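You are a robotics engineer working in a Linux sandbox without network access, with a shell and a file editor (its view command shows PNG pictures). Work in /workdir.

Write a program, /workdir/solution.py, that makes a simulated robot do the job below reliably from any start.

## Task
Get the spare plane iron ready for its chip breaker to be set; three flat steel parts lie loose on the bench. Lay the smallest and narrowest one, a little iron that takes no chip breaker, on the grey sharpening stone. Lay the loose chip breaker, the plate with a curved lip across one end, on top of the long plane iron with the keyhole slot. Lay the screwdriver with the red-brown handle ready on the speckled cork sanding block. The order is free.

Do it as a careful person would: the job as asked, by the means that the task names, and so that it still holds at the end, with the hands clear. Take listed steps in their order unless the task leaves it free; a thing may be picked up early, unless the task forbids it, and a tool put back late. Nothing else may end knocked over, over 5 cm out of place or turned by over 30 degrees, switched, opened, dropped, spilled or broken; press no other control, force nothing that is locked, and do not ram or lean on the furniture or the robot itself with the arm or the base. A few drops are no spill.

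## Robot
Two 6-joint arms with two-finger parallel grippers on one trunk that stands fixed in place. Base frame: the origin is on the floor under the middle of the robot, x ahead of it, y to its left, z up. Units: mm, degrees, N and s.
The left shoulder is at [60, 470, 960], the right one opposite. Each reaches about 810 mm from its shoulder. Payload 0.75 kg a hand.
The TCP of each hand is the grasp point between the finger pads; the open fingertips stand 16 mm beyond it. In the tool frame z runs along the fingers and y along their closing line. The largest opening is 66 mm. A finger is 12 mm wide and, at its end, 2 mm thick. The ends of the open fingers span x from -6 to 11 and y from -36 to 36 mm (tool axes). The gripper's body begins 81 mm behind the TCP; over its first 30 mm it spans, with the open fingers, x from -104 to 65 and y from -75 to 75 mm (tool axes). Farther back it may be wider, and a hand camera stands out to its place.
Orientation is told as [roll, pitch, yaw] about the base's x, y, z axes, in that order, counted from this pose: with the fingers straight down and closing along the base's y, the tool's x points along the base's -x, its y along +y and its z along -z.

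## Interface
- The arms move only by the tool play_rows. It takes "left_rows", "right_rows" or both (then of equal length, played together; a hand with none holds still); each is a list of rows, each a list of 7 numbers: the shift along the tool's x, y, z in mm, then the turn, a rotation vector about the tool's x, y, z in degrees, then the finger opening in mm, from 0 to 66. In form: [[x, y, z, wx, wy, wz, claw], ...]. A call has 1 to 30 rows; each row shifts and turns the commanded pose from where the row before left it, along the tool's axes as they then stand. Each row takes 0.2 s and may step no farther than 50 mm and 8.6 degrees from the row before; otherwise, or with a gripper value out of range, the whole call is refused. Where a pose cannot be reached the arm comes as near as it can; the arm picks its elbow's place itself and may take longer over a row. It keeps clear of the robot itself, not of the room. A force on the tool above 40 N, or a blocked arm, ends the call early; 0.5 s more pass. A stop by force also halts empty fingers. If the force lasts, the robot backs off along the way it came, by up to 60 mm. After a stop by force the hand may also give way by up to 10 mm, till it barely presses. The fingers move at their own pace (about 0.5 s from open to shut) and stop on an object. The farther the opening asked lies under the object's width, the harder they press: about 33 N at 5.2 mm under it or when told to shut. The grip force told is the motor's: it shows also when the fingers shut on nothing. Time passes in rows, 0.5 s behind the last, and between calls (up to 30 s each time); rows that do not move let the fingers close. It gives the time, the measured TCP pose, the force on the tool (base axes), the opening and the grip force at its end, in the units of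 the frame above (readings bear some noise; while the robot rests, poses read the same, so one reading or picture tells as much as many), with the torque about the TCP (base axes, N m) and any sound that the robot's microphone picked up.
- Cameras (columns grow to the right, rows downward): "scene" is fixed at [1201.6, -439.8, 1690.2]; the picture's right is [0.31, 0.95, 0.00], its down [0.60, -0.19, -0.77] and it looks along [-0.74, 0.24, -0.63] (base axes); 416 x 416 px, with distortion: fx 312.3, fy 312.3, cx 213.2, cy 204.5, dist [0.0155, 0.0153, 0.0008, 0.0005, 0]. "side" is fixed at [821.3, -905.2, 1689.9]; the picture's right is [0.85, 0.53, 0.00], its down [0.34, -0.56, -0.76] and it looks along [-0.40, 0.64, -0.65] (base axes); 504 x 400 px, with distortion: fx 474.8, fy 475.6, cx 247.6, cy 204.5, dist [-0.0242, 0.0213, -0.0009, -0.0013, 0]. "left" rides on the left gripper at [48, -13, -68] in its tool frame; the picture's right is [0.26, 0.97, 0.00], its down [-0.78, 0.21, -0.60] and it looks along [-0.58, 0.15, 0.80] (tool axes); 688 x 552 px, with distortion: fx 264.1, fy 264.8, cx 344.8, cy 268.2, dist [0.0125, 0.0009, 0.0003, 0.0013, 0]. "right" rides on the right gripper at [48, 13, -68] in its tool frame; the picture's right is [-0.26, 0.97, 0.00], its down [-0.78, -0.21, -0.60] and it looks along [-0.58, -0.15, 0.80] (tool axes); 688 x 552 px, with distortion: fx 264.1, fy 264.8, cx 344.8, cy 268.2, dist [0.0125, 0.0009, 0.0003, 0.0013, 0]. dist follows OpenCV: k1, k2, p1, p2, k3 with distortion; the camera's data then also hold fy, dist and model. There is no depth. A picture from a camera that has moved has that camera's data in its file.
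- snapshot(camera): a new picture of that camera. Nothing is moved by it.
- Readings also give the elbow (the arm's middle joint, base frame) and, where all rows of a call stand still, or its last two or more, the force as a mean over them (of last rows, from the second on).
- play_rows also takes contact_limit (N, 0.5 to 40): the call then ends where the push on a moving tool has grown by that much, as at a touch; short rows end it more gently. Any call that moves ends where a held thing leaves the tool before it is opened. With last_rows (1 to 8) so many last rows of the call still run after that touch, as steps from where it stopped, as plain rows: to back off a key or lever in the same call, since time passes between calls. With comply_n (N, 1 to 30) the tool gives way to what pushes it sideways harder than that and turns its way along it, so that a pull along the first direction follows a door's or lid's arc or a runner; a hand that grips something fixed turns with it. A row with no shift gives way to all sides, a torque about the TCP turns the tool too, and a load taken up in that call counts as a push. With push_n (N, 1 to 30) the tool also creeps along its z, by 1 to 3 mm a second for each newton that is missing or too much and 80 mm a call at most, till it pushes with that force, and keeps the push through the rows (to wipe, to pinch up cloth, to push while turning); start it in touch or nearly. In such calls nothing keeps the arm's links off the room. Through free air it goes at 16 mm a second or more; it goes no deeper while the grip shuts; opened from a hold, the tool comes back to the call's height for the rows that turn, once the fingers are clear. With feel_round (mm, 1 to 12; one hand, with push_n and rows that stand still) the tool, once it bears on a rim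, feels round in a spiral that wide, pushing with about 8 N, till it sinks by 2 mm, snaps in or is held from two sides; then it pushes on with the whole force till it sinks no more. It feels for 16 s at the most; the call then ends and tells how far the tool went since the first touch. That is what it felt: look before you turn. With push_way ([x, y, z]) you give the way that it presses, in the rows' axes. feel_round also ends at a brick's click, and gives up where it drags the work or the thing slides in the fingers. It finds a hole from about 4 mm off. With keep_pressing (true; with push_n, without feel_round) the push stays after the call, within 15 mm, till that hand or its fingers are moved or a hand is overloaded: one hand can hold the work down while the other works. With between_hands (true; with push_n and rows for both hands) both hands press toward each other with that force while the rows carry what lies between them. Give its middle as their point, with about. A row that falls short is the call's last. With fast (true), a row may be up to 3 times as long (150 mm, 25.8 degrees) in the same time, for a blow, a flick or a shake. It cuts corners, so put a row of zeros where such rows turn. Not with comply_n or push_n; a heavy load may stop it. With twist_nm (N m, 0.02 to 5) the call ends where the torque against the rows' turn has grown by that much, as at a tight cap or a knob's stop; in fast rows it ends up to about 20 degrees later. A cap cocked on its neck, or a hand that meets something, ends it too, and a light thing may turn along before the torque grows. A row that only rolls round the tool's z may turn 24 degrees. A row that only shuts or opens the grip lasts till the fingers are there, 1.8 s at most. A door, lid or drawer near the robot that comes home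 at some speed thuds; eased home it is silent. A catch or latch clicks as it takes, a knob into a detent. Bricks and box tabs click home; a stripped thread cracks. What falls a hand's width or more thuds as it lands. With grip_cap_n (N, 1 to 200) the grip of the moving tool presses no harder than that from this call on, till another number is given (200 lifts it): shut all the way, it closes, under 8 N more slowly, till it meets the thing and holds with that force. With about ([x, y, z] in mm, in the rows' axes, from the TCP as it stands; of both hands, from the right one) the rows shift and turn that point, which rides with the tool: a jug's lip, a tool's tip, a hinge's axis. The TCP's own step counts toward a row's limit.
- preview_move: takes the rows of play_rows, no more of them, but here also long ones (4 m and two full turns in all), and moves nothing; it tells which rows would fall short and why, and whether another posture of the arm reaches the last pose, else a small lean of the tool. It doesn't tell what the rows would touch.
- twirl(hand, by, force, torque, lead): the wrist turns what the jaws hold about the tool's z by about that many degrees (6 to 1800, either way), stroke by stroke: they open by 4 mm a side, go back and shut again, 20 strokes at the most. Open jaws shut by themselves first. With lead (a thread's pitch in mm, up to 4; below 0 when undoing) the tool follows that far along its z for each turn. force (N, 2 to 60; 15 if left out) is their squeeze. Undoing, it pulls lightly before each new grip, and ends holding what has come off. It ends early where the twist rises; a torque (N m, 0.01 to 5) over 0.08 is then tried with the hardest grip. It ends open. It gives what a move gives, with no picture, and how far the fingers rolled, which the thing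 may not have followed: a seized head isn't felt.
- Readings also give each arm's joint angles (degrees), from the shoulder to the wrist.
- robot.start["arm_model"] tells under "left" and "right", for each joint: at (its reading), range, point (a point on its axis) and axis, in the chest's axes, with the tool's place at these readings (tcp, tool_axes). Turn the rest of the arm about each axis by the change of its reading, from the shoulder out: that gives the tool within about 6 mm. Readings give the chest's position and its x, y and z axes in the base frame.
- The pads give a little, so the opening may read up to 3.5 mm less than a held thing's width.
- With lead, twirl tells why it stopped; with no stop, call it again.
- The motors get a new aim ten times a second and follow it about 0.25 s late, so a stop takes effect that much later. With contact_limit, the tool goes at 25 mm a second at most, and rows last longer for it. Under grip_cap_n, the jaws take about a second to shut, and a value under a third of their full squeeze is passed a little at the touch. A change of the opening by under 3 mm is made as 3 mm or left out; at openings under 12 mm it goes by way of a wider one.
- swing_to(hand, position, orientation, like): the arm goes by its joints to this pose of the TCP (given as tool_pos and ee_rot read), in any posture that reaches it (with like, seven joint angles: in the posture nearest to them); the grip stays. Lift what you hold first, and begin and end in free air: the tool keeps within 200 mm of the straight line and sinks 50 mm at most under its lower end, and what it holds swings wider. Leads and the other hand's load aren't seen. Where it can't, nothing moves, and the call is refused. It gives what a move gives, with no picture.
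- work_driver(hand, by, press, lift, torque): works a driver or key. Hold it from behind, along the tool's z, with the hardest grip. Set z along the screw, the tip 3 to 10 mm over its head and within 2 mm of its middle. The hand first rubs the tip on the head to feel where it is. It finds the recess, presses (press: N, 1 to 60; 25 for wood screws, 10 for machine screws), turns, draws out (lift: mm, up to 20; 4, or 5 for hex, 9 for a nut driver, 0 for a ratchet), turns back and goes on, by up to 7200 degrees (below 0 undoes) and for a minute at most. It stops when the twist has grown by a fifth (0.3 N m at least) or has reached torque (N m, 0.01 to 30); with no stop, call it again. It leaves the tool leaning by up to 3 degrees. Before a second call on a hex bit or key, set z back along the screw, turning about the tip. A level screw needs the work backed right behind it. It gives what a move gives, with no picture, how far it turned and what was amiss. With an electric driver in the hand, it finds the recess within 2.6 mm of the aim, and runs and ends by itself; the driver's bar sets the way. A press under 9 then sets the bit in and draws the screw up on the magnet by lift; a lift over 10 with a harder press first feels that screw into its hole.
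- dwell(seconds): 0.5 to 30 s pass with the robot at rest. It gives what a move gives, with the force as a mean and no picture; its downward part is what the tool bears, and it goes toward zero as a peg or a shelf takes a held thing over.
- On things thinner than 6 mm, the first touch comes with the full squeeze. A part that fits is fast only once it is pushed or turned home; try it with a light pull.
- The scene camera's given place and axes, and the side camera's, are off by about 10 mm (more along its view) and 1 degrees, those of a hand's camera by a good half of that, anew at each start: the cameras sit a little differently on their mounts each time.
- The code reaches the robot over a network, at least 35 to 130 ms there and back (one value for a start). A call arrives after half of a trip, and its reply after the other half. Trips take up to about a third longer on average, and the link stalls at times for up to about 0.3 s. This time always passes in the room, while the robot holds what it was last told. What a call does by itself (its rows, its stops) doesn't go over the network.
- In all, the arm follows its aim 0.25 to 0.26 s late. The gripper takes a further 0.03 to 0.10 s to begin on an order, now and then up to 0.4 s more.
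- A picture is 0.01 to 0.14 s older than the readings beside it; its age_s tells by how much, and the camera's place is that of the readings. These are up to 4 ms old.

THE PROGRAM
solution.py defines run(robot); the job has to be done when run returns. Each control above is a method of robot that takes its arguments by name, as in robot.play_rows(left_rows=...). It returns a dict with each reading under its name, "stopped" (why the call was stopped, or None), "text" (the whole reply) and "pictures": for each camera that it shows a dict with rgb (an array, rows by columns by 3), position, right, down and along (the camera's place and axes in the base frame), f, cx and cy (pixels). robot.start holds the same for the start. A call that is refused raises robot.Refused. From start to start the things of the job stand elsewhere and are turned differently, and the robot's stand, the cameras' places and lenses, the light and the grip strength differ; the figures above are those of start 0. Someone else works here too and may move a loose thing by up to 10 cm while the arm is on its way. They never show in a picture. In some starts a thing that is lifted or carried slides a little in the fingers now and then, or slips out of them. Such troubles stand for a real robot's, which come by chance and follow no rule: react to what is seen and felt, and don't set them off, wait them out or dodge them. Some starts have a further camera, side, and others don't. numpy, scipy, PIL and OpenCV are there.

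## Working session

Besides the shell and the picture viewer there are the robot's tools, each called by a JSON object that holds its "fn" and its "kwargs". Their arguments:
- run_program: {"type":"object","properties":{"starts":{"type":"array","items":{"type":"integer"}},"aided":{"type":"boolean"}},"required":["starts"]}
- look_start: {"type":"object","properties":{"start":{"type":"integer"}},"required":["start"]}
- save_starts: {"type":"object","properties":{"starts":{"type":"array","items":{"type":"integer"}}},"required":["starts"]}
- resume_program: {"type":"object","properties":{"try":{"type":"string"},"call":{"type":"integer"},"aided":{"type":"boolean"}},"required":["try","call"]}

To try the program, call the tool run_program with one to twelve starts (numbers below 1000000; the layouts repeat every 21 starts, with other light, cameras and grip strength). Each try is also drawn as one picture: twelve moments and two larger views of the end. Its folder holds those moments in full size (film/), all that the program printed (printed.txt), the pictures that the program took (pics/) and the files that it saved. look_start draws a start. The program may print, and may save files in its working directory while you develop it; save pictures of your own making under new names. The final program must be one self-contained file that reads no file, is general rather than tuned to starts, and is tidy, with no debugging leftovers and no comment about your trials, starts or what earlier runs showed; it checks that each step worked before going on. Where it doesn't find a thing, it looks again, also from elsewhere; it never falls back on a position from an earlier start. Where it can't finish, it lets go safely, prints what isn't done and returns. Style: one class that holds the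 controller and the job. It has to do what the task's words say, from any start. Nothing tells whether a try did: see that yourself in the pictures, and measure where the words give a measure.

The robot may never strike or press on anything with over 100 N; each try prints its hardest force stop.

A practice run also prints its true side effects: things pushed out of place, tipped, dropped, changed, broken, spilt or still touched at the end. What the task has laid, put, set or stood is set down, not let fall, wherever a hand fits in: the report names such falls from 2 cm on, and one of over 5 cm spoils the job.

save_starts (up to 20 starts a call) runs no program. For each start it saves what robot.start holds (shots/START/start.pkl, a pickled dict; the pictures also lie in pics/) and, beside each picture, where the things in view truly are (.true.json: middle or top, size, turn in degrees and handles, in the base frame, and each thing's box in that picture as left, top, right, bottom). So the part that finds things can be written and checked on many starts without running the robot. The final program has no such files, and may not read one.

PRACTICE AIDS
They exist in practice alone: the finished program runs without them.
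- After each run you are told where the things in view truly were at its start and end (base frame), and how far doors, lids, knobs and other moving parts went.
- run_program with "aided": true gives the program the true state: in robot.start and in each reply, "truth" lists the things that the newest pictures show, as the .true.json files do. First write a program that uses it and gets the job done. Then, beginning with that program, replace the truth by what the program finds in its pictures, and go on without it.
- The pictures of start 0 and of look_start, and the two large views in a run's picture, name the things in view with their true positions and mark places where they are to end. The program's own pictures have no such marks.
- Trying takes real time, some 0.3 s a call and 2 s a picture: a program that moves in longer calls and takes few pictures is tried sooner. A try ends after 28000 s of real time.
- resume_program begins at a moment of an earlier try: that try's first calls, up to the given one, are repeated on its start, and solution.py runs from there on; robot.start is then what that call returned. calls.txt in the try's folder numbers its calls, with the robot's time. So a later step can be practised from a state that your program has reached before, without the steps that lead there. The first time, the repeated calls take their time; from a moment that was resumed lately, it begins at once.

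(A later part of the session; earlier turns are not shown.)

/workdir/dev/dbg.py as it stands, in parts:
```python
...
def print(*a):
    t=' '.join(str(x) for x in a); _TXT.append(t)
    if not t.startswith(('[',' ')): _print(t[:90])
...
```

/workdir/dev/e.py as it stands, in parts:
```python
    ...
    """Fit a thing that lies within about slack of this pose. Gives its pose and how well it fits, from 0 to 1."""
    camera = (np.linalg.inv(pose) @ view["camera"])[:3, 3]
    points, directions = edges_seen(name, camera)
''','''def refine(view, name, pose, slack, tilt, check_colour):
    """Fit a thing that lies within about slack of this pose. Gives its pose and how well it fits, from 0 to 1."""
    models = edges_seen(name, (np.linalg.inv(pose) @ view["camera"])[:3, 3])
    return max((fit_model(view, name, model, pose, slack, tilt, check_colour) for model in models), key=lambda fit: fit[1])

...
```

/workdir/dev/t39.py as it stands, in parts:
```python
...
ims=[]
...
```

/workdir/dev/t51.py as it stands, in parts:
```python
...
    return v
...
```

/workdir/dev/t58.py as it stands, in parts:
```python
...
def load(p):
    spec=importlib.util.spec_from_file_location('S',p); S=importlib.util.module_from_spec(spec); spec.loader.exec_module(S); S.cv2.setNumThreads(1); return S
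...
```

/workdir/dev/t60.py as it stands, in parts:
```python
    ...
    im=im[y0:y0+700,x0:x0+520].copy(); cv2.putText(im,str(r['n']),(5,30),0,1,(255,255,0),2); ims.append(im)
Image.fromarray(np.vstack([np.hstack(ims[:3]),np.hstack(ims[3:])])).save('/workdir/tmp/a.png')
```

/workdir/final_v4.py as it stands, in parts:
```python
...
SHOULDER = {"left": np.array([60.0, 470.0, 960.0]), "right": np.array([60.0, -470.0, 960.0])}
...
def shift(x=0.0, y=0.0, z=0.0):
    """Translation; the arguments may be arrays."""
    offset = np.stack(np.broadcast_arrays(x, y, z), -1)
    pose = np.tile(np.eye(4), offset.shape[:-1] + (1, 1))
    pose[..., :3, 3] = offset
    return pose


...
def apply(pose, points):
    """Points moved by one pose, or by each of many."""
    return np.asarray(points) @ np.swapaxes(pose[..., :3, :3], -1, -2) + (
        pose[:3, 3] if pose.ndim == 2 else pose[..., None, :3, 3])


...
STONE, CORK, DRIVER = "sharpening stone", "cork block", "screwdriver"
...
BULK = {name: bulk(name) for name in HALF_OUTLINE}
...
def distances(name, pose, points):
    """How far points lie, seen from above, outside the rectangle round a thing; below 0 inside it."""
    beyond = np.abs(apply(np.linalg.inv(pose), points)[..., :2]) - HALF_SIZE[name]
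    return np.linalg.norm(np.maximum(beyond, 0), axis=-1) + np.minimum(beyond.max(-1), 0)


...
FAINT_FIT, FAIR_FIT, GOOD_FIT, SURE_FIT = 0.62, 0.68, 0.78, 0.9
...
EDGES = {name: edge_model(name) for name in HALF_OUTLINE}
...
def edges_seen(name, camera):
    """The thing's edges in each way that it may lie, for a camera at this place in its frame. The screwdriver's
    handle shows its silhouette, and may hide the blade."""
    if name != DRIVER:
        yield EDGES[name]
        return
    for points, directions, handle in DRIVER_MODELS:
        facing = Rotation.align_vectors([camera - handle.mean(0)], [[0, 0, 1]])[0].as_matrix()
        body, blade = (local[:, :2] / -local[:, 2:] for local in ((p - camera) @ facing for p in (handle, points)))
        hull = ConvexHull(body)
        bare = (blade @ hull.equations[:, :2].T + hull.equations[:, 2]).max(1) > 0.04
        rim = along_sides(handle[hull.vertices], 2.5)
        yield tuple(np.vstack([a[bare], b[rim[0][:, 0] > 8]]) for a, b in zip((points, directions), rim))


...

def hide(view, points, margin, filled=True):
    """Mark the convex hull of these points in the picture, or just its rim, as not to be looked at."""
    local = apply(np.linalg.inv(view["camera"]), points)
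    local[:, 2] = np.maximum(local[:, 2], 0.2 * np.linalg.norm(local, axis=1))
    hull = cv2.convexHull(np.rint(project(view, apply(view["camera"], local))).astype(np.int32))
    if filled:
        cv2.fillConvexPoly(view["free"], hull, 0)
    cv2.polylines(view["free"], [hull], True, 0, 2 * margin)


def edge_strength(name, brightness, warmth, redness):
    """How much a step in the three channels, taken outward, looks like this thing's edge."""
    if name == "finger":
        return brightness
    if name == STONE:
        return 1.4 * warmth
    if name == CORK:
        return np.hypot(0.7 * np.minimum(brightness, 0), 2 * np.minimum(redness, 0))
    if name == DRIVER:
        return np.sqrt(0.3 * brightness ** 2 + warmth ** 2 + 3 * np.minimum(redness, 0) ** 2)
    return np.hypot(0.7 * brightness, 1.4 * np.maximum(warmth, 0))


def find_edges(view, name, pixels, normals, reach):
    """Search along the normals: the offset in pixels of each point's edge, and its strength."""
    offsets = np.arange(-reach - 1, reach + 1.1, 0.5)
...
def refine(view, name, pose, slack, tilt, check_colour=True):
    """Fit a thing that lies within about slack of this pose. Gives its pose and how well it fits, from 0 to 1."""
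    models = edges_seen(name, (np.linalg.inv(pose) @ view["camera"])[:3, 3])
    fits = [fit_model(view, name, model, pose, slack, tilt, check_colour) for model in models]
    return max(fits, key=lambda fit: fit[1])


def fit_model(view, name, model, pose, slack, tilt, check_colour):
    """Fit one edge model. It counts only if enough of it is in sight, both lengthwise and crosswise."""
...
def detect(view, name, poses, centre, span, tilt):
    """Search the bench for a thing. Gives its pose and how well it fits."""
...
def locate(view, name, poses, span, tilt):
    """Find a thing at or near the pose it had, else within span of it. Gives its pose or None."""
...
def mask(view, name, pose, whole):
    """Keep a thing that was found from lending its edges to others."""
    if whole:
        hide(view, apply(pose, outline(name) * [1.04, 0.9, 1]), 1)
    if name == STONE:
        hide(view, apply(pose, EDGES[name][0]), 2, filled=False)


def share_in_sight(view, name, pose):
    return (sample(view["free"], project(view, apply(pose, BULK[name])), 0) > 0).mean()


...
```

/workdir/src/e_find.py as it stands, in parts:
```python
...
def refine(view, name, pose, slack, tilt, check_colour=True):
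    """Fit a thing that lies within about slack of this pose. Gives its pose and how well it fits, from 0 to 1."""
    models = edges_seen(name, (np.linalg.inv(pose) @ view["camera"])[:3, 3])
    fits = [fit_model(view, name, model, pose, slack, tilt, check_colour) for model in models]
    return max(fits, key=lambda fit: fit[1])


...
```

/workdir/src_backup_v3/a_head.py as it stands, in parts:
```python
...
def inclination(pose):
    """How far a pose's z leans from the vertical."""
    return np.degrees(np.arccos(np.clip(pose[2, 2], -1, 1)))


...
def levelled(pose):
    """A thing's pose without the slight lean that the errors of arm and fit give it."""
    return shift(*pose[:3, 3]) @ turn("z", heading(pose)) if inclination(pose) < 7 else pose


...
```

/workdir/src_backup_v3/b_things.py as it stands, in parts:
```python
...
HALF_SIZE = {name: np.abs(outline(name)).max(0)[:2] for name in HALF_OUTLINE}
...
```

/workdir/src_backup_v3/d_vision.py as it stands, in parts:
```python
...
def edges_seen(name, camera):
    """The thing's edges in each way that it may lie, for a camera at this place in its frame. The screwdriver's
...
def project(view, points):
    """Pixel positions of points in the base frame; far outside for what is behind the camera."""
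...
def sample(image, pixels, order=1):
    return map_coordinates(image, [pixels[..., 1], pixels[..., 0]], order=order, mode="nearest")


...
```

View /workdir/tmp/b.png

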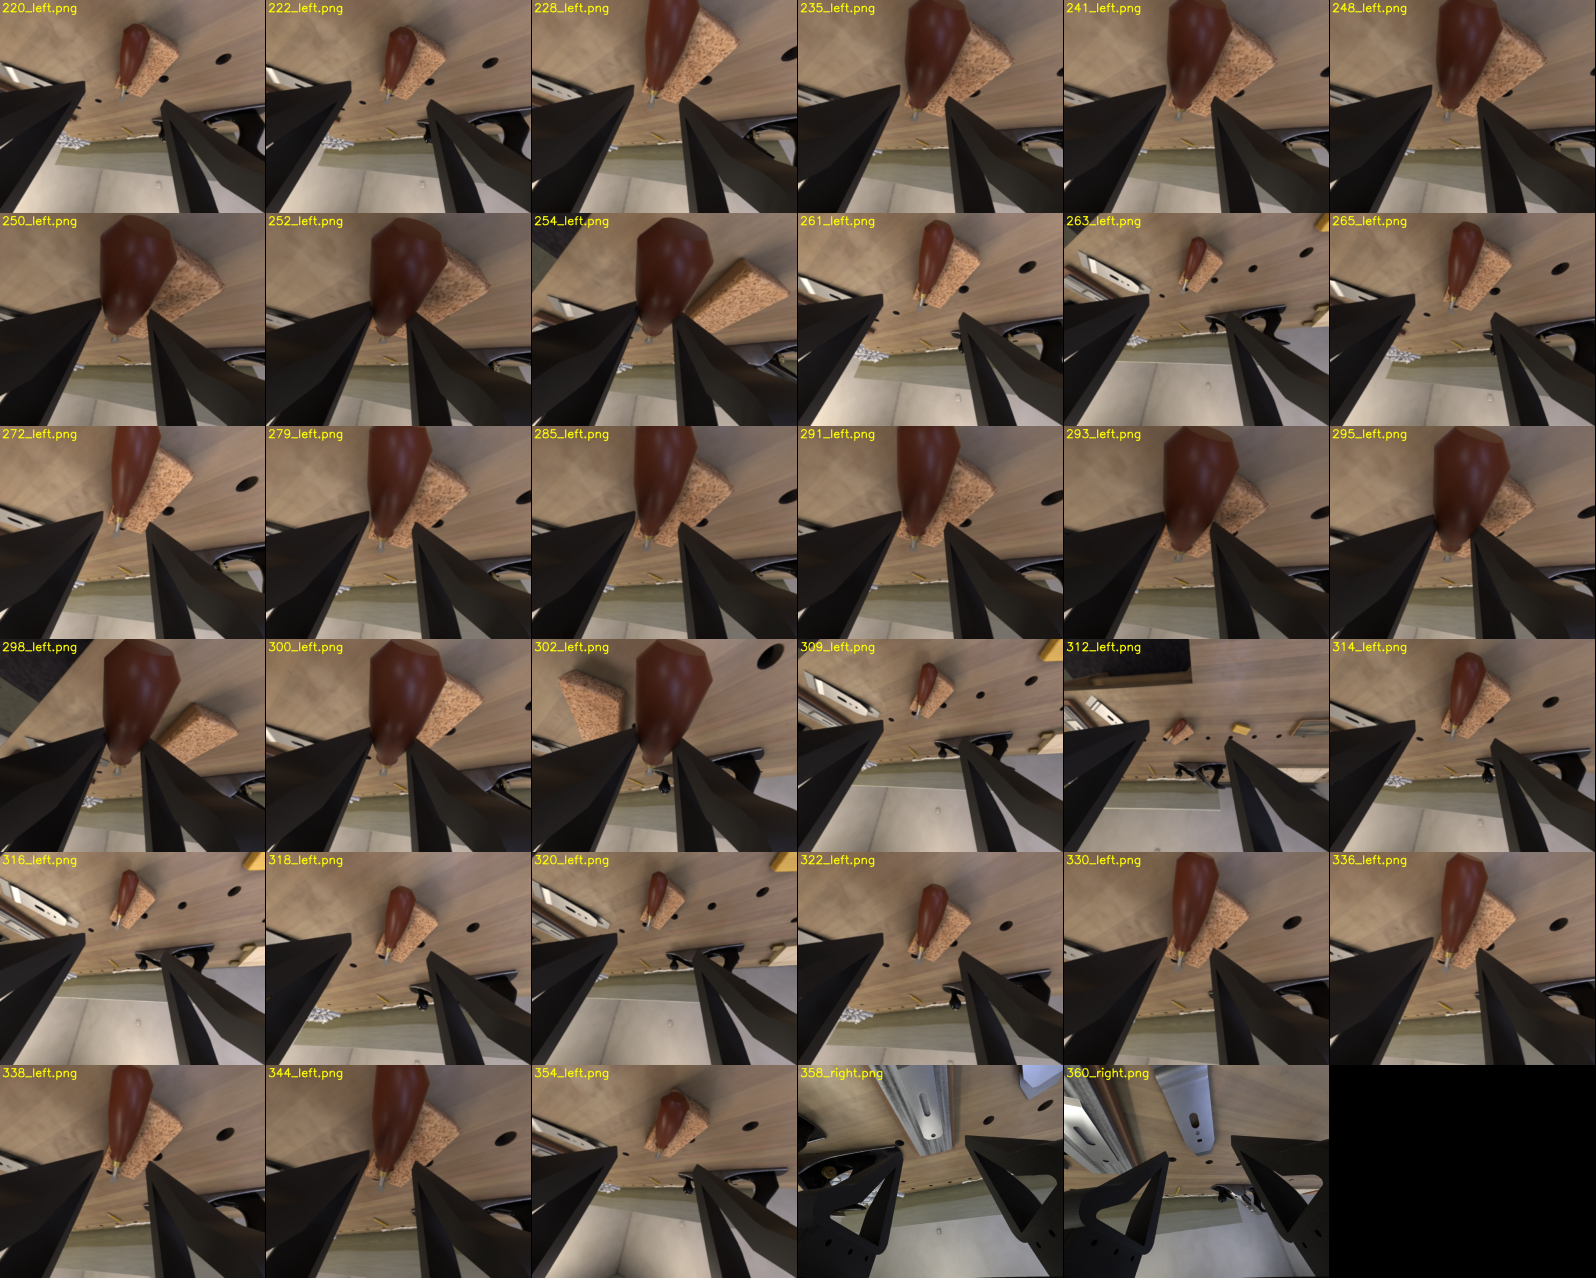

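```bash
cd /workdir && sed -n 1,30p dev/t51.py; ls runs/*/log.pkl | wc -l; ls runs/*/log.pkl | cut -d/ -f2 | cut -d_ -f1 | uniq -c | tr '\n' ' '; nproc; grep -n "GOALS" -A14 src/c_plan.py | sed -n 1,50p
```

```text
"""False-find audit: search for each thing in survey pictures with the real one hidden."""
import sys,pickle,importlib.util,glob,os
os.environ['OMP_NUM_THREADS']=os.environ['OPENBLAS_NUM_THREADS']='1'
sys.dont_write_bytecode=True
import numpy as np
from multiprocessing import Pool
np.set_printoptions(precision=0,suppress=True,linewidth=200)
spec=importlib.util.spec_from_file_location('S',sys.argv[1]); S=importlib.util.module_from_spec(spec); spec.loader.exec_module(S)
globals().update({k:v for k,v in vars(S).items() if not k.startswith('__')})
cv2.setNumThreads(1)
def view(r):
    v=dict(make_view(r['view'],r['view']['camera']),tool=r['view']['tool'])
    for hull in finger_hulls(r['w']): hide(v,apply(v['tool'],hull),3)
    return v
def job(f):
    try: L=pickle.load(open(f,'rb'))
    except Exception: return 0,[]
    L=L['views'] if isinstance(L,dict) else L; out=[]; n=0
    for i,r in enumerate(L):
        if 'rgb' not in r['view'] or not r['tag'].startswith('survey') or r['held'] or len(r['before'])<6: continue
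        P={**r['before'],**{k:levelled(p) for k,p in r['found'].items()}}
        for name in (SMALL,BREAKER,DRIVER):
            v=view(r)
            for k,p in r['found'].items():
                if k!=name and (k not in JOBS or SEARCH_ORDER.index(k)<SEARCH_ORDER.index(name)): mask(v,k,p,k in JOBS)
            hide(v,apply(r['found'].get(name,P[name]),outline(name)*[1.1,1.1,1]),3)
            p,q=detect(v,name,P,(510,0.28*SHOULDER[r['hand']][1]),(290,430),r['tilt']); n+=1
            if q>GOOD_FIT:
                # is the real part there, as the next sighting tells?
                nxt=[x['found'][name] for x in L[i:] if name in x['found']][:1]
113
      1 003       1 004       1 005       1 006       6 007       1 008       4 009       4 010       8 011       5 012       1 014       8 015       6 016       5 017       6 018       4 019       4 020       5 021       8 022       6 023       5 024       5 030       8 031       6 032       1 033       1 036       1 038       1 041 2
74:GOALS = {part: goal_poses(part) for part in JOBS}
75-
76-
77-def grip_options(part):
78-    """The ways to hold a part, as (side, tilt, offset), and what each costs."""
79-    offsets = {SMALL: range(-30, 31, 10), BREAKER: (-38, -20, -10, 0, 10, 20, 32), DRIVER: range(-10, 21, 10)}[part]
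80-    options = combinations((0, 180), range(5, 46, 5), offsets)
81-    return options, excess(options[:, 1] - 10, 14) + (options[:, 2] / 15) ** 2
82-
83-
84-GRIPS = {part: grip_options(part) for part in JOBS}
85-
86-
87-def plan_goal(hand, part, grips, target_pose, obstacles):
88:    """For each grip the cheapest way to lay the part on its target: its cost and its index in GOALS."""
89:    poses, cost = GOALS[part]
90-    total = cost + pose_cost(hand, (target_pose @ poses)[None] @ grips[:, None], part, obstacles)
91-    return total.min(1), total.argmin(1)
92-
93-
94-def relay_spots(part, front, obstacles):
95-    """Poses for the part on the bench between the arms, away from everything else, and what each costs."""
96-    x, y, yaw = combinations(front + np.arange(EDGE_MARGIN, 145, 10), range(-120, 181, 12), range(0, 360, 15)).T
97-    poses = shift(x, y, BENCH_Z) @ turn("z", yaw)
98-    inside = apply(poses, outline(part))[..., 0].min(1) - front
99-    apart = np.array([distances(part, pose, obstacles).min() for pose in poses])
100-    usable = (apart > 8) & (inside > -20)
101-    return poses[usable], (excess(25 - apart, 8) + excess(15 - inside, 12))[usable]
102-
103-
```

```bash
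cd /workdir && sed -n 52,74p src/c_plan.py; cat > dev/t61.py <<'E'
"""collect views with the cork: aim views (held driver) and verdict views (driver on cork), first survey views"""
import sys,pickle,glob,os
sys.dont_write_bytecode=True
exec(open('/workdir/final_v4.py').read())
out=[]
for f in sorted(glob.glob('/workdir/runs/*/log.pkl'))+['/workdir/tmp/rep.pkl']:
    try: L=pickle.load(open(f,'rb'))
    except Exception: continue
    L=L['views'] if isinstance(L,dict) else L
    if not L or 'found' not in L[0] or 'tilt' not in L[0]: continue
    for i,r in enumerate(L):
        if 'rgb' not in r['view'] or 'camera' not in r['view']: continue
        if CORK not in r['before'] and CORK not in r['found']: continue
        P={**r['before'],**r['found']}
        if any(np.shape(p)!=(4,4) for p in P.values()): continue
        held=r.get('held2') or r['held']
        on=DRIVER in P and not held and distances(CORK,P[CORK],apply(P[DRIVER],[30,0,0]))<0
        kind='aim' if held and held[0]==DRIVER and (r['tag'].startswith('aim') or 'rep' in f) else 'on' if on and np.linalg.norm(P[CORK][:2,3]-r['view']['tool'][:2,3])<260 else 'first' if CORK not in r['before'] else None
        if kind: out.append(dict(r,kind=kind,src=f.split('/')[-2],i=i,held=held))
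import collections; print(collections.Counter((r['kind'],CORK in r['found']) for r in out))
pickle.dump(out,open('/workdir/tmp/corkviews.pkl','wb'))
E
python dev/t61.py; ls -la tmp/corkviews.pkl
```

```text
        chosen = tools.reshape(-1, 4, 4)[index]
        gaps = free_gaps(chosen, GRIP_WIDTH[part] / 2, obstacles)
        clearance = body_clearance(hand, chosen, obstacles)
        cost.flat[index] += (CROWDING_COST[part] * excess(11 - gaps, 3).sum(-1)
                             + np.where(clearance > 8, excess(25 - clearance, 10), np.inf))
    return cost


def goal_poses(part):
    """Ways for a part to lie on its target, in the target's frame, and what each costs."""
    target = JOBS[part]
    if part == BREAKER:
        x, yaw, cost = np.array([(-8, 0, 0), (-19, 0, 7), (8, 180, 8), (-12, 180, 12)], float).T
        return shift(x, 0.0, PLACE_HEIGHT[target]) @ turn("z", yaw), cost
    x, y, yaw = combinations(range(-40, 41, 10), (-8, 0, 8), range(0, 360, 10)).T
    footing = np.array(FOOTING[part])
    poses = shift(x, y, PLACE_HEIGHT[target]) @ turn("z", yaw) @ shift(-footing[:, 0].mean())
    margin = (np.array(HALF_OUTLINE[target][1][:2]) - np.abs(apply(poses, footing)[..., :2])).min((1, 2))
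    cost = excess(18 - margin, 5) + (poses[:, :2, 3] ** 2).sum(1) / 25 ** 2 + 2 * np.sin(np.radians(yaw)) ** 2
    return poses[margin > 3], cost[margin > 3]


GOALS = {part: goal_poses(part) for part in JOBS}Traceback (most recent call last):
  File "/workdir/dev/t61.py", line 10, in <module>
    if not L or 'found' not in L[0] or 'tilt' not in L[0]: continue
                ^^^^^^^^^^^^^^^^^^^
ValueError: The truth value of an array with more than one element is ambiguous. Use a.any() or a.all()
ls: cannot access 'tmp/corkviews.pkl': No such file or directory
```

```bash
cd /workdir && sed -i "s/if not L or 'found' not in L\[0\]/if not L or not isinstance(L[0],dict) or 'found' not in L[0]/" dev/t61.py && python dev/t61.py; ls -la tmp/corkviews.pkl
```

```text
Counter({('on', False): 130, ('on', True): 104, ('first', True): 102, ('aim', True): 102, ('aim', False): 55})
-rw-r--r-- 1 agent agent 563940658 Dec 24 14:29 tmp/corkviews.pkl
```

```bash
cd /workdir && cat > dev/t62.py <<'E'
"""t62.py prog out [maskdriver] : cork fits in logged views"""
exec(open('/workdir/dev/t51.py').read().split('def job')[0])
R=pickle.load(open('/workdir/tmp/corkviews.pkl','rb'))
MASK=len(sys.argv)>3
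def prep(r):
    v=view(r)
    if r['held']: hide(v,apply(v['tool']@r['held'][1],np.vstack([BULK[r['held'][0]],BULK[r['held'][0]]-[0,0,4]])),3)
    elif MASK and DRIVER in r['found']: mask(v,DRIVER,r['found'][DRIVER],True)
    return v
_ref=S.refine
def job(k):
    r=R[k]; v=prep(r); res=[]
    if r['kind']=='first':
        p,q=detect(v,CORK,dict(r['before']),(510,0.28*SHOULDER[r['hand']][1]),(290,430),r['tilt']); return [(p if q>GOOD_FIT else None,q)]
    if share_in_sight(v,CORK,r['before'][CORK])<0.25: return None
    for d in ((0,0),(12,4),(-12,-4)):
        P=dict(r['before']); P[CORK]=P[CORK]@shift(*d); Q={}
        def rf(*a,**k):
            o=_ref(*a,**k); Q[id(o[0])]=o; return o
        S.refine=rf
        p=locate(v,CORK,P,130 if r['kind']=='aim' and d==(0,0) else 0,r['tilt']); res.append((p,Q[id(p)][1] if p is not None else max([o[1] for o in Q.values()])))
    return res
if __name__=='__main__':
    with Pool(2) as p: out=p.map(job,range(len(R)),4)
    pickle.dump(out,open(sys.argv[2],'wb'))
    for kind in('first','aim','on'):
        X=[(r,o) for r,o in zip(R,out) if r['kind']==kind and o]
        f=np.array([[p is not None for p,q in o] for r,o in X]); q=np.array([o[0][1] for r,o in X if o[0][0] is not None])
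        spread=[max(np.linalg.norm(a[:2,3]-b[:2,3]) for a,_ in o for b,_ in o if a is not None and b is not None) for r,o in X if any(p is not None for p,_ in o)]
        ref=lambda r: r['before'].get(CORK,r['found'].get(CORK))
        e=np.array([np.linalg.norm(o[0][0][:2,3]-ref(r)[:2,3]) for r,o in X if o[0][0] is not None])
        print(kind,len(X),'found',f.sum(0),'q med %.2f p10 %.2f'%(np.median(q),np.percentile(q,10)),'spread>5:',int((np.array(spread)>5).sum()),'off med %.1f >10: %d >15: %d'%(np.median(e),(e>10).sum(),(e>15).sum()))
E
time python dev/t62.py final_v4.py tmp/cA.pkl
```

```text
first 102 found [102] q med 1.00 p10 0.93 spread>5: 0 off med 0.0 >10: 0 >15: 0
aim 156 found [110  88  83] q med 0.86 p10 0.77 spread>5: 53 off med 4.0 >10: 22 >15: 9
on 163 found [141 111 123] q med 0.82 p10 0.74 spread>5: 28 off med 2.8 >10: 10 >15: 1
real	2m20.911s
user	4m18.090s
sys	0m1.754s
```

```bash
cd /workdir && cat > dev/t63.py <<'E'
"""overlay: t63.py prog out idx..."""
exec(open('/workdir/dev/t62.py').read().split('_ref=S.refine')[0].replace("MASK=len(sys.argv)>3","MASK=True"))
from PIL import Image
res=pickle.load(open(sys.argv[2],'rb')); ims=[]
for k in map(int,sys.argv[3:]):
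    r=R[k]; v=prep(r); p,q=res[k][0] if res[k] else (None,0); found=p is not None; p=p if found else r['before'][CORK]
    model=next(iter(edges_seen(CORK,(np.linalg.inv(p)@v['camera'])[:3,3])))
    px=project(v,apply(p,model[0])); c=np.clip(px,0,688).mean(0); h=max(np.ptp(np.clip(px,0,688),axis=0).max()/2+25,70); s=200/h
    M=np.array([[s,0,200-s*c[0]],[0,s,200-s*c[1]]]); im=cv2.warpAffine(v['rgb'],M,(400,400),flags=cv2.INTER_CUBIC)
    free=sample(v['free'],px,0)>0
    for (x,y),a in zip(px*s+M[:,2],free): cv2.circle(im,(int(x+.5),int(y+.5)),1,((0,255,0) if found else (255,0,255)) if a else (90,90,90),-1)
    cv2.putText(im,'%d %s %.2f'%(k,r['kind'],q),(5,20),0,0.6,(255,255,0),2); ims.append(im)
while len(ims)%4: ims.append(0*ims[0])
Image.fromarray(np.vstack([np.hstack(ims[i:i+4]) for i in range(0,len(ims),4)])).save('/workdir/tmp/a.png')
E
python - <<'E'
import pickle,numpy as np
R=pickle.load(open('/workdir/tmp/corkviews.pkl','rb')); A=pickle.load(open('/workdir/tmp/cA.pkl','rb'))
print([ (k,r['src'][:3]) for k,(r,o) in enumerate(zip(R,A)) if r['kind']=='aim' and o and o[0][0] is None])
print([k for k,(r,o) in enumerate(zip(R,A)) if r['kind']=='aim' and o and o[0][0] is not None and np.linalg.norm(o[0][0][:2,3]-r['before']['cork block'][:2,3])>10])
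E
```

```text
[(2, '009'), (3, '009'), (4, '009'), (16, '009'), (17, '009'), (18, '009'), (21, '009'), (109, '012'), (141, '015'), (261, '018'), (262, '018'), (263, '018'), (264, '018'), (265, '018'), (266, '018'), (267, '018'), (268, '018'), (269, '018'), (279, '019'), (280, '019'), (281, '019'), (282, '019'), (283, '019'), (284, '019'), (285, '019'), (286, '019'), (287, '019'), (288, '019'), (289, '019'), (290, '019'), (291, '019'), (292, '019'), (293, '019'), (294, '019'), (295, '019'), (296, '019'), (297, '019'), (298, '019'), (299, '019'), (324, '020'), (325, '020'), (326, '020'), (329, '020'), (433, '024'), (434, '024'), (486, 'tmp')]
[25, 31, 34, 48, 51, 102, 123, 127, 130, 133, 142, 150, 183, 184, 244, 250, 307, 330, 351, 401, 438, 480]
```

```bash
cd /workdir && python dev/t63.py final_v4.py tmp/cA.pkl 2 109 141 324 433 434 31 51 123 150 250 438
```

```text
(no output)
```

View /workdir/tmp/a.png

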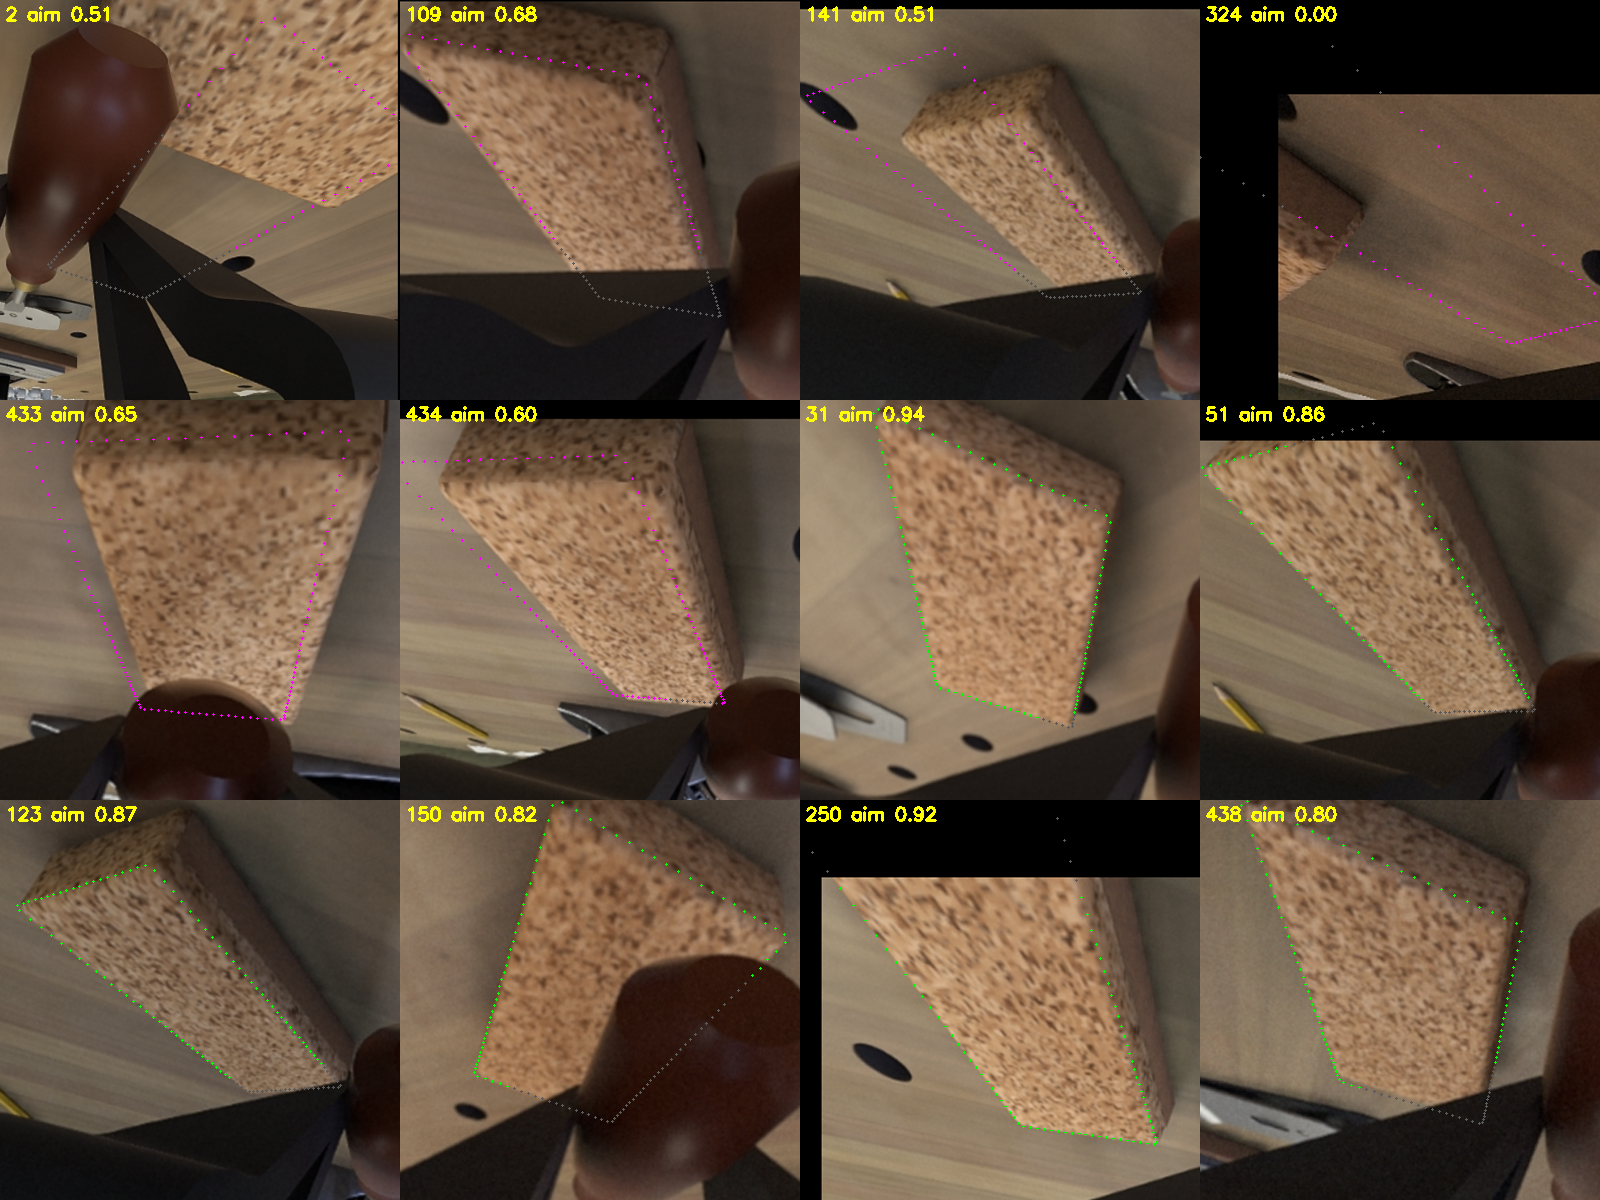

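```bash
cd /workdir && cat > dev/mkvar.py <<'E'
import sys
s=open('/workdir/final_v4.py').read()
out,red,foot,inset=sys.argv[1],float(sys.argv[2]),float(sys.argv[3]),float(sys.argv[4])
if red:
    s=s.replace('''def hide(view, points''','''def coarser(view, factor):
    """The view as a camera with fewer pixels would give it."""
    def resize(image):
        return cv2.resize(image, None, fx=factor, fy=factor, interpolation=cv2.INTER_AREA)

    return dict(view, f=view["f"] * factor, fy=view["fy"] * factor,
                **{key: (view[key] + 0.5) * factor - 0.5 for key in ("cx", "cy")},
                channels=[cv2.GaussianBlur(resize(channel), (0, 0), 0.7) for channel in view["channels"]],
                free=cv2.erode(resize(view["free"]), np.ones((3, 3), np.uint8), borderValue=0))


def hide(view, points''')
    s=s.replace('''    models = edges_seen(name, (np.linalg.inv(pose) @ view["camera"])[:3, 3])
    fits = [fit_model(view, name, model, pose, slack, tilt, check_colour) for model in models]
''','''    camera = (np.linalg.inv(pose) @ view["camera"])[:3, 3]
    factor = %s * np.linalg.norm(camera) / view["f"]
    if name == CORK and factor < 0.85:  # from close by its speckles would pass for edges
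        view = coarser(view, factor)
    fits = [fit_model(view, name, model, pose, slack, tilt, check_colour) for model in edges_seen(name, camera)]
'''%red)
if foot or inset:
    s=s.replace('''    if name != DRIVER:
        yield EDGES[name]''','''    if name == CORK:
        points, directions = EDGES[name]
        outward = np.cross(directions, [0, 0, 1])
        foot = points * [1, 1, 0]
        facing = ((camera - foot) * outward).sum(1) > %s * np.linalg.norm(camera)
        yield np.vstack([points - %s * (outward + [0, 0, 1]), foot[facing]]), np.vstack([directions, directions[facing]])
        return
    if name != DRIVER:
        yield EDGES[name]'''%(foot or 9,inset))
open(out,'w').write(s)
E
python dev/mkvar.py tmp/vB.py 0.9 0 0; python dev/mkvar.py tmp/vC.py 0.9 0.2 0; (time python dev/t62.py tmp/vB.py tmp/cB.pkl m) 2>&1 | grep -v "^$\|user\|sys";  python dev/t62.py tmp/vC.py tmp/cC.pkl m
```

```text
first 102 found [102] q med 1.00 p10 0.93 spread>5: 0 off med 0.0 >10: 0 >15: 0
aim 156 found [116  97  99] q med 0.90 p10 0.82 spread>5: 53 off med 3.9 >10: 20 >15: 8
on 163 found [153 139 143] q med 0.92 p10 0.80 spread>5: 27 off med 2.8 >10: 13 >15: 4
real	2m0.149s
first 102 found [100] q med 0.84 p10 0.83 spread>5: 0 off med 3.4 >10: 10 >15: 4
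aim 156 found [105  78  87] q med 0.85 p10 0.75 spread>5: 31 off med 6.8 >10: 24 >15: 7
on 163 found [149 108 124] q med 0.85 p10 0.74 spread>5: 23 off med 4.8 >10: 26 >15: 6
```

```bash
cd /workdir && python - <<'E'
import json
for t in json.load(open('shots/2044/pics/000_scene.true.json')) if isinstance(json.load(open('shots/2044/pics/000_scene.true.json')),list) else json.load(open('shots/2044/pics/000_scene.true.json')).get('things',[]):
    if 'sanding' in str(t): print(t)
E
python dev/t63.py tmp/vC.py tmp/cC.pkl 109 141 433 434 31 51 123 438
```

```text
{'name': 'sanding block', 'centre': [558.0, 107.0, 895.0], 'size': [110.0, 62.0, 30.0], 'yaw': -55.0, 'tilt': 0, 'foot_top_z': [880.0, 910.0], 'box': [316, 187, 354, 237]}
```

View /workdir/tmp/a.png

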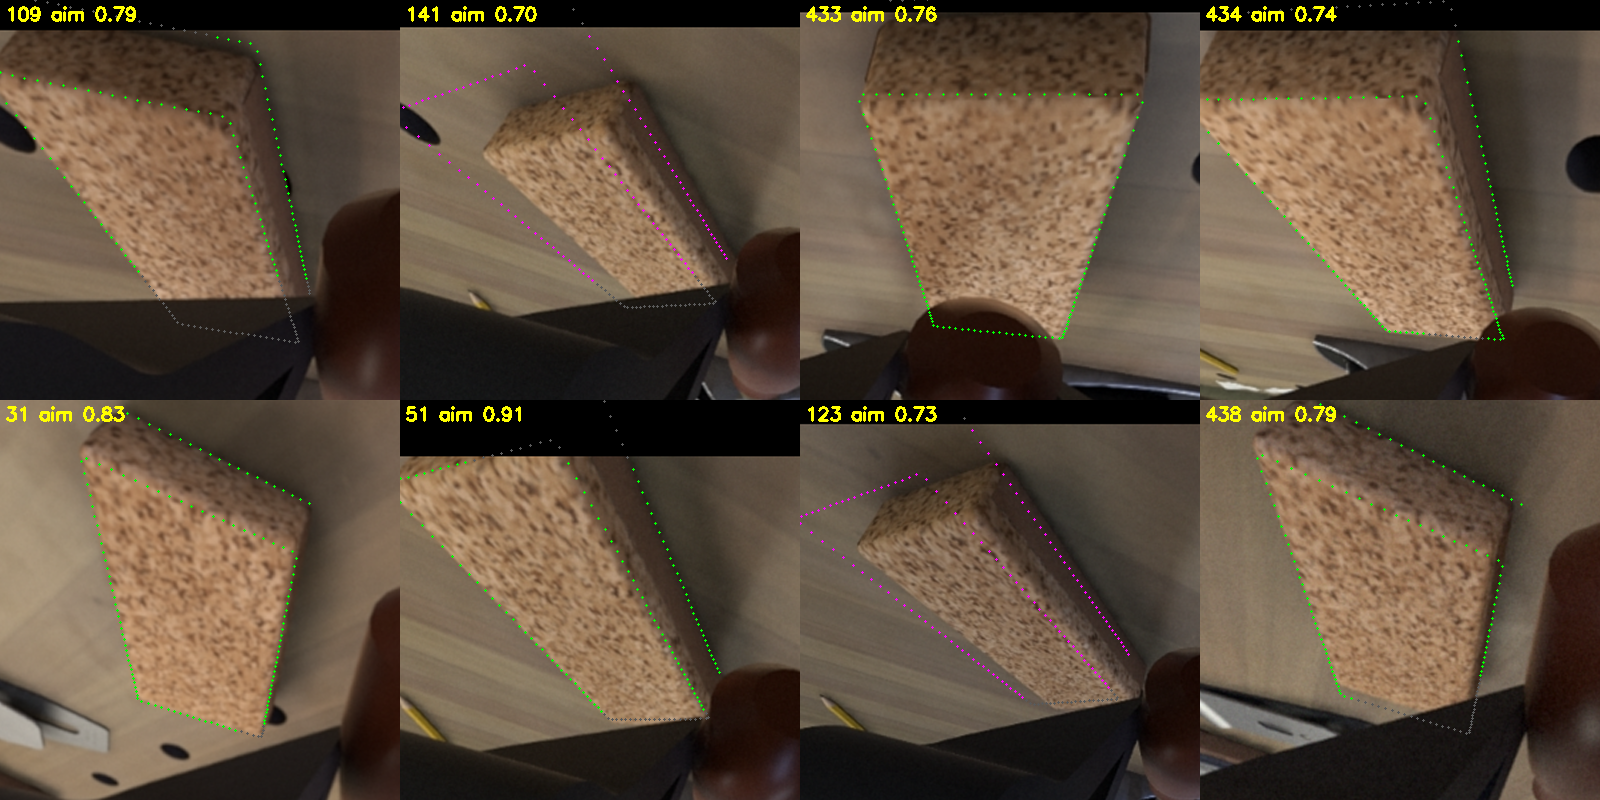

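```bash
cd /workdir && sed -i 's/foot\[facing\]\]), np.vstack/(foot - %s * (outward - [0, 0, 1]))[facing]]), np.vstack/; s/%(foot or 9,inset))/%(foot or 9,inset,float(sys.argv[5])))/' dev/mkvar.py && cat > dev/t64.py <<'E'
"""quick: refine from the reference fit, several models"""
exec(open('/workdir/dev/t62.py').read().split('_ref=S.refine')[0].replace("MASK=len(sys.argv)>3","MASK=True"))
B=pickle.load(open('/workdir/tmp/cB.pkl','rb'))
def mk(it,iz,ft,fz,thr,cut):
    def es(name,camera):
        points,directions=EDGES[name]; keep=(np.abs(points[:,:2])<HALF_SIZE[CORK]-cut).any(1); points,directions=points[keep],directions[keep]
        outward=np.cross(directions,[0,0,1]); foot=points*[1,1,0]
        facing=((camera-foot)*outward).sum(1)>thr*np.linalg.norm(camera)
        yield np.vstack([points-it*outward-[0,0,iz],(foot-ft*outward+[0,0,fz])[facing]]),np.vstack([directions,directions[facing]])
    return es
V=[(0,0,0,0,9,0),(1,1,0,0,9,3),(2,2,0,0,9,3),(1,1,1.5,1.5,.2,3),(1,1,3,3,.2,3),(2,2,2,2,.2,3),(1,1,1,5,.2,3),(1,1,1,8,.2,3),(1,1,1,5,.35,3)]
def job(k):
    r=R[k]
    if not B[k] or B[k][0][0] is None or k%2: return None
    v=prep(r); o=[]
    for a in V:
        S.edges_seen=mk(*a); p,q=refine(v,CORK,levelled(B[k][0][0]),5,r['tilt'],False); o.append((q,p[2,3]-880,inclination(p)))
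    return o
with Pool(2) as p: out=p.map(job,range(len(R)),4)
for j,a in enumerate(V):
    print(a,*['| %s q %.2f p10 %.2f z %.1f sd %.1f inc %.1f'%(kind,np.mean(X[:,0]),np.percentile(X[:,0],10),np.median(X[:,1]),np.std(X[:,1]),np.median(X[:,2])) for kind in('first','aim','on') for X in [np.array([o[j] for r,o in zip(R,out) if o and r['kind']==kind])]])
E
python dev/t64.py tmp/vB.py
```

```text
(0, 0, 0, 0, 9, 0) | first q 0.98 p10 0.93 z 0.5 sd 4.7 inc 1.4 | aim q 0.89 p10 0.84 z -1.5 sd 3.3 inc 0.4 | on q 0.89 p10 0.78 z -1.3 sd 2.1 inc 0.4
(1, 1, 0, 0, 9, 3) | first q 0.97 p10 0.92 z 3.2 sd 5.4 inc 2.2 | aim q 0.87 p10 0.79 z 1.1 sd 3.4 inc 0.8 | on q 0.89 p10 0.76 z 2.1 sd 2.1 inc 0.6
(2, 2, 0, 0, 9, 3) | first q 0.78 p10 0.74 z 2.6 sd 4.3 inc 2.3 | aim q 0.76 p10 0.58 z 0.7 sd 4.1 inc 0.6 | on q 0.74 p10 0.55 z 1.2 sd 3.5 inc 0.4
(1, 1, 1.5, 1.5, 0.2, 3) | first q 0.96 p10 0.89 z 3.1 sd 5.6 inc 2.2 | aim q 0.82 p10 0.70 z 1.8 sd 3.3 inc 0.6 | on q 0.86 p10 0.76 z 1.9 sd 2.3 inc 0.8
(1, 1, 3, 3, 0.2, 3) | first q 0.91 p10 0.80 z 4.1 sd 4.7 inc 1.8 | aim q 0.81 p10 0.70 z 1.8 sd 3.5 inc 0.8 | on q 0.85 p10 0.76 z 2.0 sd 2.1 inc 0.6
(2, 2, 2, 2, 0.2, 3) | first q 0.82 p10 0.67 z 2.1 sd 4.1 inc 2.8 | aim q 0.76 p10 0.57 z -0.9 sd 4.2 inc 0.9 | on q 0.74 p10 0.59 z 0.9 sd 3.0 inc 0.7
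(1, 1, 1, 5, 0.2, 3) | first q 0.96 p10 0.91 z 3.6 sd 5.2 inc 2.1 | aim q 0.85 p10 0.78 z 3.0 sd 3.4 inc 0.7 | on q 0.87 p10 0.78 z 1.9 sd 2.0 inc 0.5
(1, 1, 1, 8, 0.2, 3) | first q 0.88 p10 0.80 z 4.0 sd 4.2 inc 2.0 | aim q 0.77 p10 0.67 z 1.0 sd 3.4 inc 0.8 | on q 0.83 p10 0.73 z 2.1 sd 2.2 inc 0.6
(1, 1, 1, 5, 0.35, 3) | first q 0.97 p10 0.91 z 3.5 sd 5.2 inc 2.1 | aim q 0.86 p10 0.81 z 1.8 sd 3.5 inc 0.7 | on q 0.88 p10 0.78 z 2.0 sd 2.1 inc 0.6
```

```bash
cd /workdir && sed -i "s/'spread>5:',int((np.array(spread)>5).sum())/'spread>5,10,16:',[int((np.array(spread)>t).sum()) for t in (5,10,16)]/" dev/t62.py && python dev/mkvar.py tmp/vD.py 0.9 0.2 0.4 1 && sed -i 's/(foot - 1.0 \* (outward - \[0, 0, 1\]))/(foot - 0.5 * outward + [0, 0, 4])/' tmp/vD.py && grep -n "0.5 \* outward" tmp/vD.py | cut -c1-80; python dev/mkvar.py tmp/vE.py 0.65 0 0 0; for v in D E; do python dev/t62.py tmp/v$v.py tmp/c$v.pkl m; done; python - <<'E'
import pickle,numpy as np
R=pickle.load(open('/workdir/tmp/corkviews.pkl','rb'))
for v in 'AB':
    out=pickle.load(open(f'/workdir/tmp/c{v}.pkl','rb'))
    for kind in('aim','on'):
        sp=np.array([max(np.linalg.norm(a[:2,3]-b[:2,3]) for a,_ in o for b,_ in o if a is not None and b is not None) for r,o in zip(R,out) if r['kind']==kind and o and any(p is not None for p,_ in o)])
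        print(v,kind,[int((sp>t).sum()) for t in(5,10,16)])
E
```

```text
579:        yield np.vstack([points - 0.4 * (outward + [0, 0, 1]), (foot - 0.5 *
first 102 found [102] q med 1.00 p10 0.94 spread>5,10,16: [0, 0, 0] off med 1.2 >10: 1 >15: 0
aim 156 found [114  86  92] q med 0.89 p10 0.81 spread>5,10,16: [30, 19, 7] off med 3.9 >10: 16 >15: 8
on 163 found [154 131 140] q med 0.90 p10 0.80 spread>5,10,16: [14, 8, 2] off med 2.7 >10: 16 >15: 5
first 102 found [102] q med 1.00 p10 0.93 spread>5,10,16: [0, 0, 0] off med 0.0 >10: 0 >15: 0
aim 156 found [117 100 103] q med 0.93 p10 0.85 spread>5,10,16: [53, 38, 11] off med 3.4 >10: 19 >15: 8
on 163 found [154 139 145] q med 0.93 p10 0.80 spread>5,10,16: [29, 13, 3] off med 2.7 >10: 14 >15: 4
A aim [53, 28, 4]
A on [28, 16, 2]
B aim [53, 30, 11]
B on [27, 12, 3]
```

```bash
cd /workdir && python - <<'E'
import pickle,numpy as np
np.set_printoptions(precision=0,suppress=True,linewidth=200)
R=pickle.load(open('/workdir/tmp/corkviews.pkl','rb')); O={v:pickle.load(open(f'/workdir/tmp/c{v}.pkl','rb')) for v in 'ABDE'}
for k,r in enumerate(R):
    if r['kind']=='first' or not O['D'][k]: continue
    def rel(p): return '   -   ' if p is None else '%3.0f,%3.0f'%tuple((np.linalg.inv(r['before']['cork block'])@p)[:2,3])
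    bad=False
    for v in 'DE':
        ps=[p[:2,3] for p,_ in O[v][k] or [] if p is not None]
        bad|=bool(ps) and (np.ptp(ps,axis=0).max()>15 or np.linalg.norm(ps[0]-r['before']['cork block'][:2,3])>15)
    if bad or r['src']=='tmp': print(k,r['kind'],r['src'][:3],*[v+' '+' '.join(rel(p) for p,_ in O[v][k] or []) for v in 'ADE'],sep=' | ')
E
```

```text
22 | aim | 009 | A   4,  3   7, -1   7, -1 | D   0,  5  12,  3  13, -6 | E   6,  1   8, -2   6, -1
28 | aim | 010 | A   1,  4   1,  4 -14,  4 | D   2,  4   2,  4 -15,  4 | E   1,  4   2,  4   1,  4
29 | on | 010 | A   1,  4   1,  4   1,  4 | D   0,  4   0,  4   0,  4 | E  -0,  4   0,  4 -18,  4
44 | aim | 011 | A  -6, -5    -     -6, -5 | D  -5, -5    -     -5, -5 | E  -6, -5  11, -6  -6, -5
48 | aim | 011 | A  18,  8  18,  8    -    | D  19,  8  16, 13    -    | E  19,  7  19,  7  -1, 19
51 | aim | 011 | A  17,  1  15, 13    -    | D  16,  6  16,  6    -    | E  18,  0  17,  0    -   
58 | on | 011 | A    -       -       -    | D -15,  2    -       -    | E    -       -    -13, -0
60 | on | 011 | A    -       -    -14,  1 | D    -       -       -    | E    -       -    -18, -1
62 | on | 011 | A    -       -    -19, -0 | D    -       -       -    | E    -       -    -22, -3
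65 | on | 011 | A    -       -       -    | D    -       -    -18,  3 | E    -       -    -12,  2
94 | aim | 011 | A   1,  1  16, -6  16, -6 | D   3,  1   3,  1  17, -6 | E   3,  0  16, -5  16, -5
102 | aim | 012 | A   9,-11    -       -    | D   9,-11    -       -    | E   8,-10  13,-13 -16, -9
109 | aim | 012 | A    -     -1,  5    -    | D   2, -1   2, -1 -13, -1 | E   3, -2  -2,  5 -12, -2
127 | aim | 015 | A  22,  2  14,  7    -    | D  24, -2  17,  5  16, -1 | E  22,  1  14,  7    -   
130 | aim | 015 | A  24, -0  22,  3  13,  0 | D  25, -1  11,  2    -    | E  13, -0  10,  3 -10, -0
131 | on | 015 | A -16,  4 -16,  4 -16,  4 | D -15,  4 -15,  4 -15,  4 | E -15,  4 -15,  4 -15,  4
141 | aim | 015 | A    -     21,  0    -    | D    -     20,  5    -    | E    -       -       -   
142 | aim | 015 | A  19,  4  12, 14    -    | D  18,  5  18,  5    -    | E  22, -1  20,  2    -   
183 | aim | 016 | A -20, -3    -    -20, -3 | D -25,  2    -       -    | E -25,  2    -    -11,  3
184 | aim | 016 | A -22,  2    -    -22,  2 | D    -       -       -    | E -22,  2    -    -23,  1
222 | aim | 016 | A  -3, -1 -14,  6  -3, -1 | D  -2, -1 -15,  7  -2, -1 | E  -2, -1 -14,  6 -18, 11
254 | aim | 018 | A   3, -3    -     -3, -3 | D   4, -2  12, -2  -4, -2 | E   3, -4  -2, 12  -3, -4
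307 | aim | 019 | A  -4,-16    -    -13, -4 | D  -4,-16    -    -13, -3 | E  -5,-16    -    -12, -5
311 | aim | 019 | A   5,  1  17,  1    -    | D   4,  1  18,  0 -16,  7 | E   5,  1  17,  1   1,  1
312 | on | 019 | A   7,  6   9,  7  -0, -0 | D  -3, -3   8,  8  -9, -8 | E   0,  1  11,  5 -10, -9
313 | on | 019 | A   5,  4   6,  5  -7, -7 | D  -0,  0    -    -11,-11 | E  -0,  0  30,  5  -8, -5
314 | on | 019 | A  -6,  2    -    -17,  2 | D  -2, 16   8, 16 -18,  5 | E  -6,  6  -3,  8 -16,  2
329 | aim | 020 | A    -       -       -    | D    -       -       -    | E   2,  3  -0,  7  -6,-12
330 | aim | 020 | A  -4,-10   3,  4  -4,-10 | D  -4,-11   3,  4  -4,-11 | E   1,  1   3,  3  -5,-12
351 | aim | 021 | A  -5,-37    -       -    | D  -7,-34    -       -    | E  -8,-34    -       -   
402 | on | 023 | A -15,  0 -15,  0 -15,  0 | D -14,  0 -14,  0 -14,  0 | E -16,  0 -16,  0 -16,  0
433 | aim | 024 | A    -       -       -    | D   3,  6    -    -16,  6 | E   5,  6   4,  6 -14,  6
438 | aim | 024 | A   7,-12   2, -8    -    | D   6,-12   4, -9 -11,-13 | E   7,-12    -       -   
480 | aim | 041 | A  10, -8  10, -8    -    | D  -3, -9    -     -3, -9 | E  -6, -4  10, -9  -6, -4
481 | on | 041 | A    -       -    -16,  6 | D -15,  6 -15,  6 -15,  6 | E -16,  6 -16,  6 -16,  6
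482 | on | 041 | A    -       -    -16,  6 | D -14,  6 -14,  6 -14,  6 | E -16,  5 -16,  5 -16,  5
486 | aim | tmp | A    -     18,-11   0, -5 | D  -1, -2  -1, -2  -1, -2 | E  -1, -1  -0, -1  -1, -1
487 | on | tmp | A  -1, -2    -     -1, -2 | D   1, -2    -      1, -2 | E  -1, -2    -     -1, -2
488 | on | tmp | A   1,  0   1, -0   1, -0 | D   3,  1   3,  0   3,  0 | E   0, -0   1, -0   0, -0
489 | on | tmp | A   4,  2   4,  2    -    | D   4,  2   4,  2   5,  2 | E   3,  1   3,  2   3,  2
490 | on | tmp | A    -       -       -    | D  -0, -2    -     -1, -2 | E  -2, -3    -     -2, -3
491 | on | tmp | A    -       -       -    | D   5, -4   4, -5   4, -5 | E   3, -6    -      3, -5
492 | on | tmp | A  -5, -1    -     -7, -1 | D  -4, -1  -4, -1  -4, -1 | E  -6, -1  -7, -1  -7, -1
```

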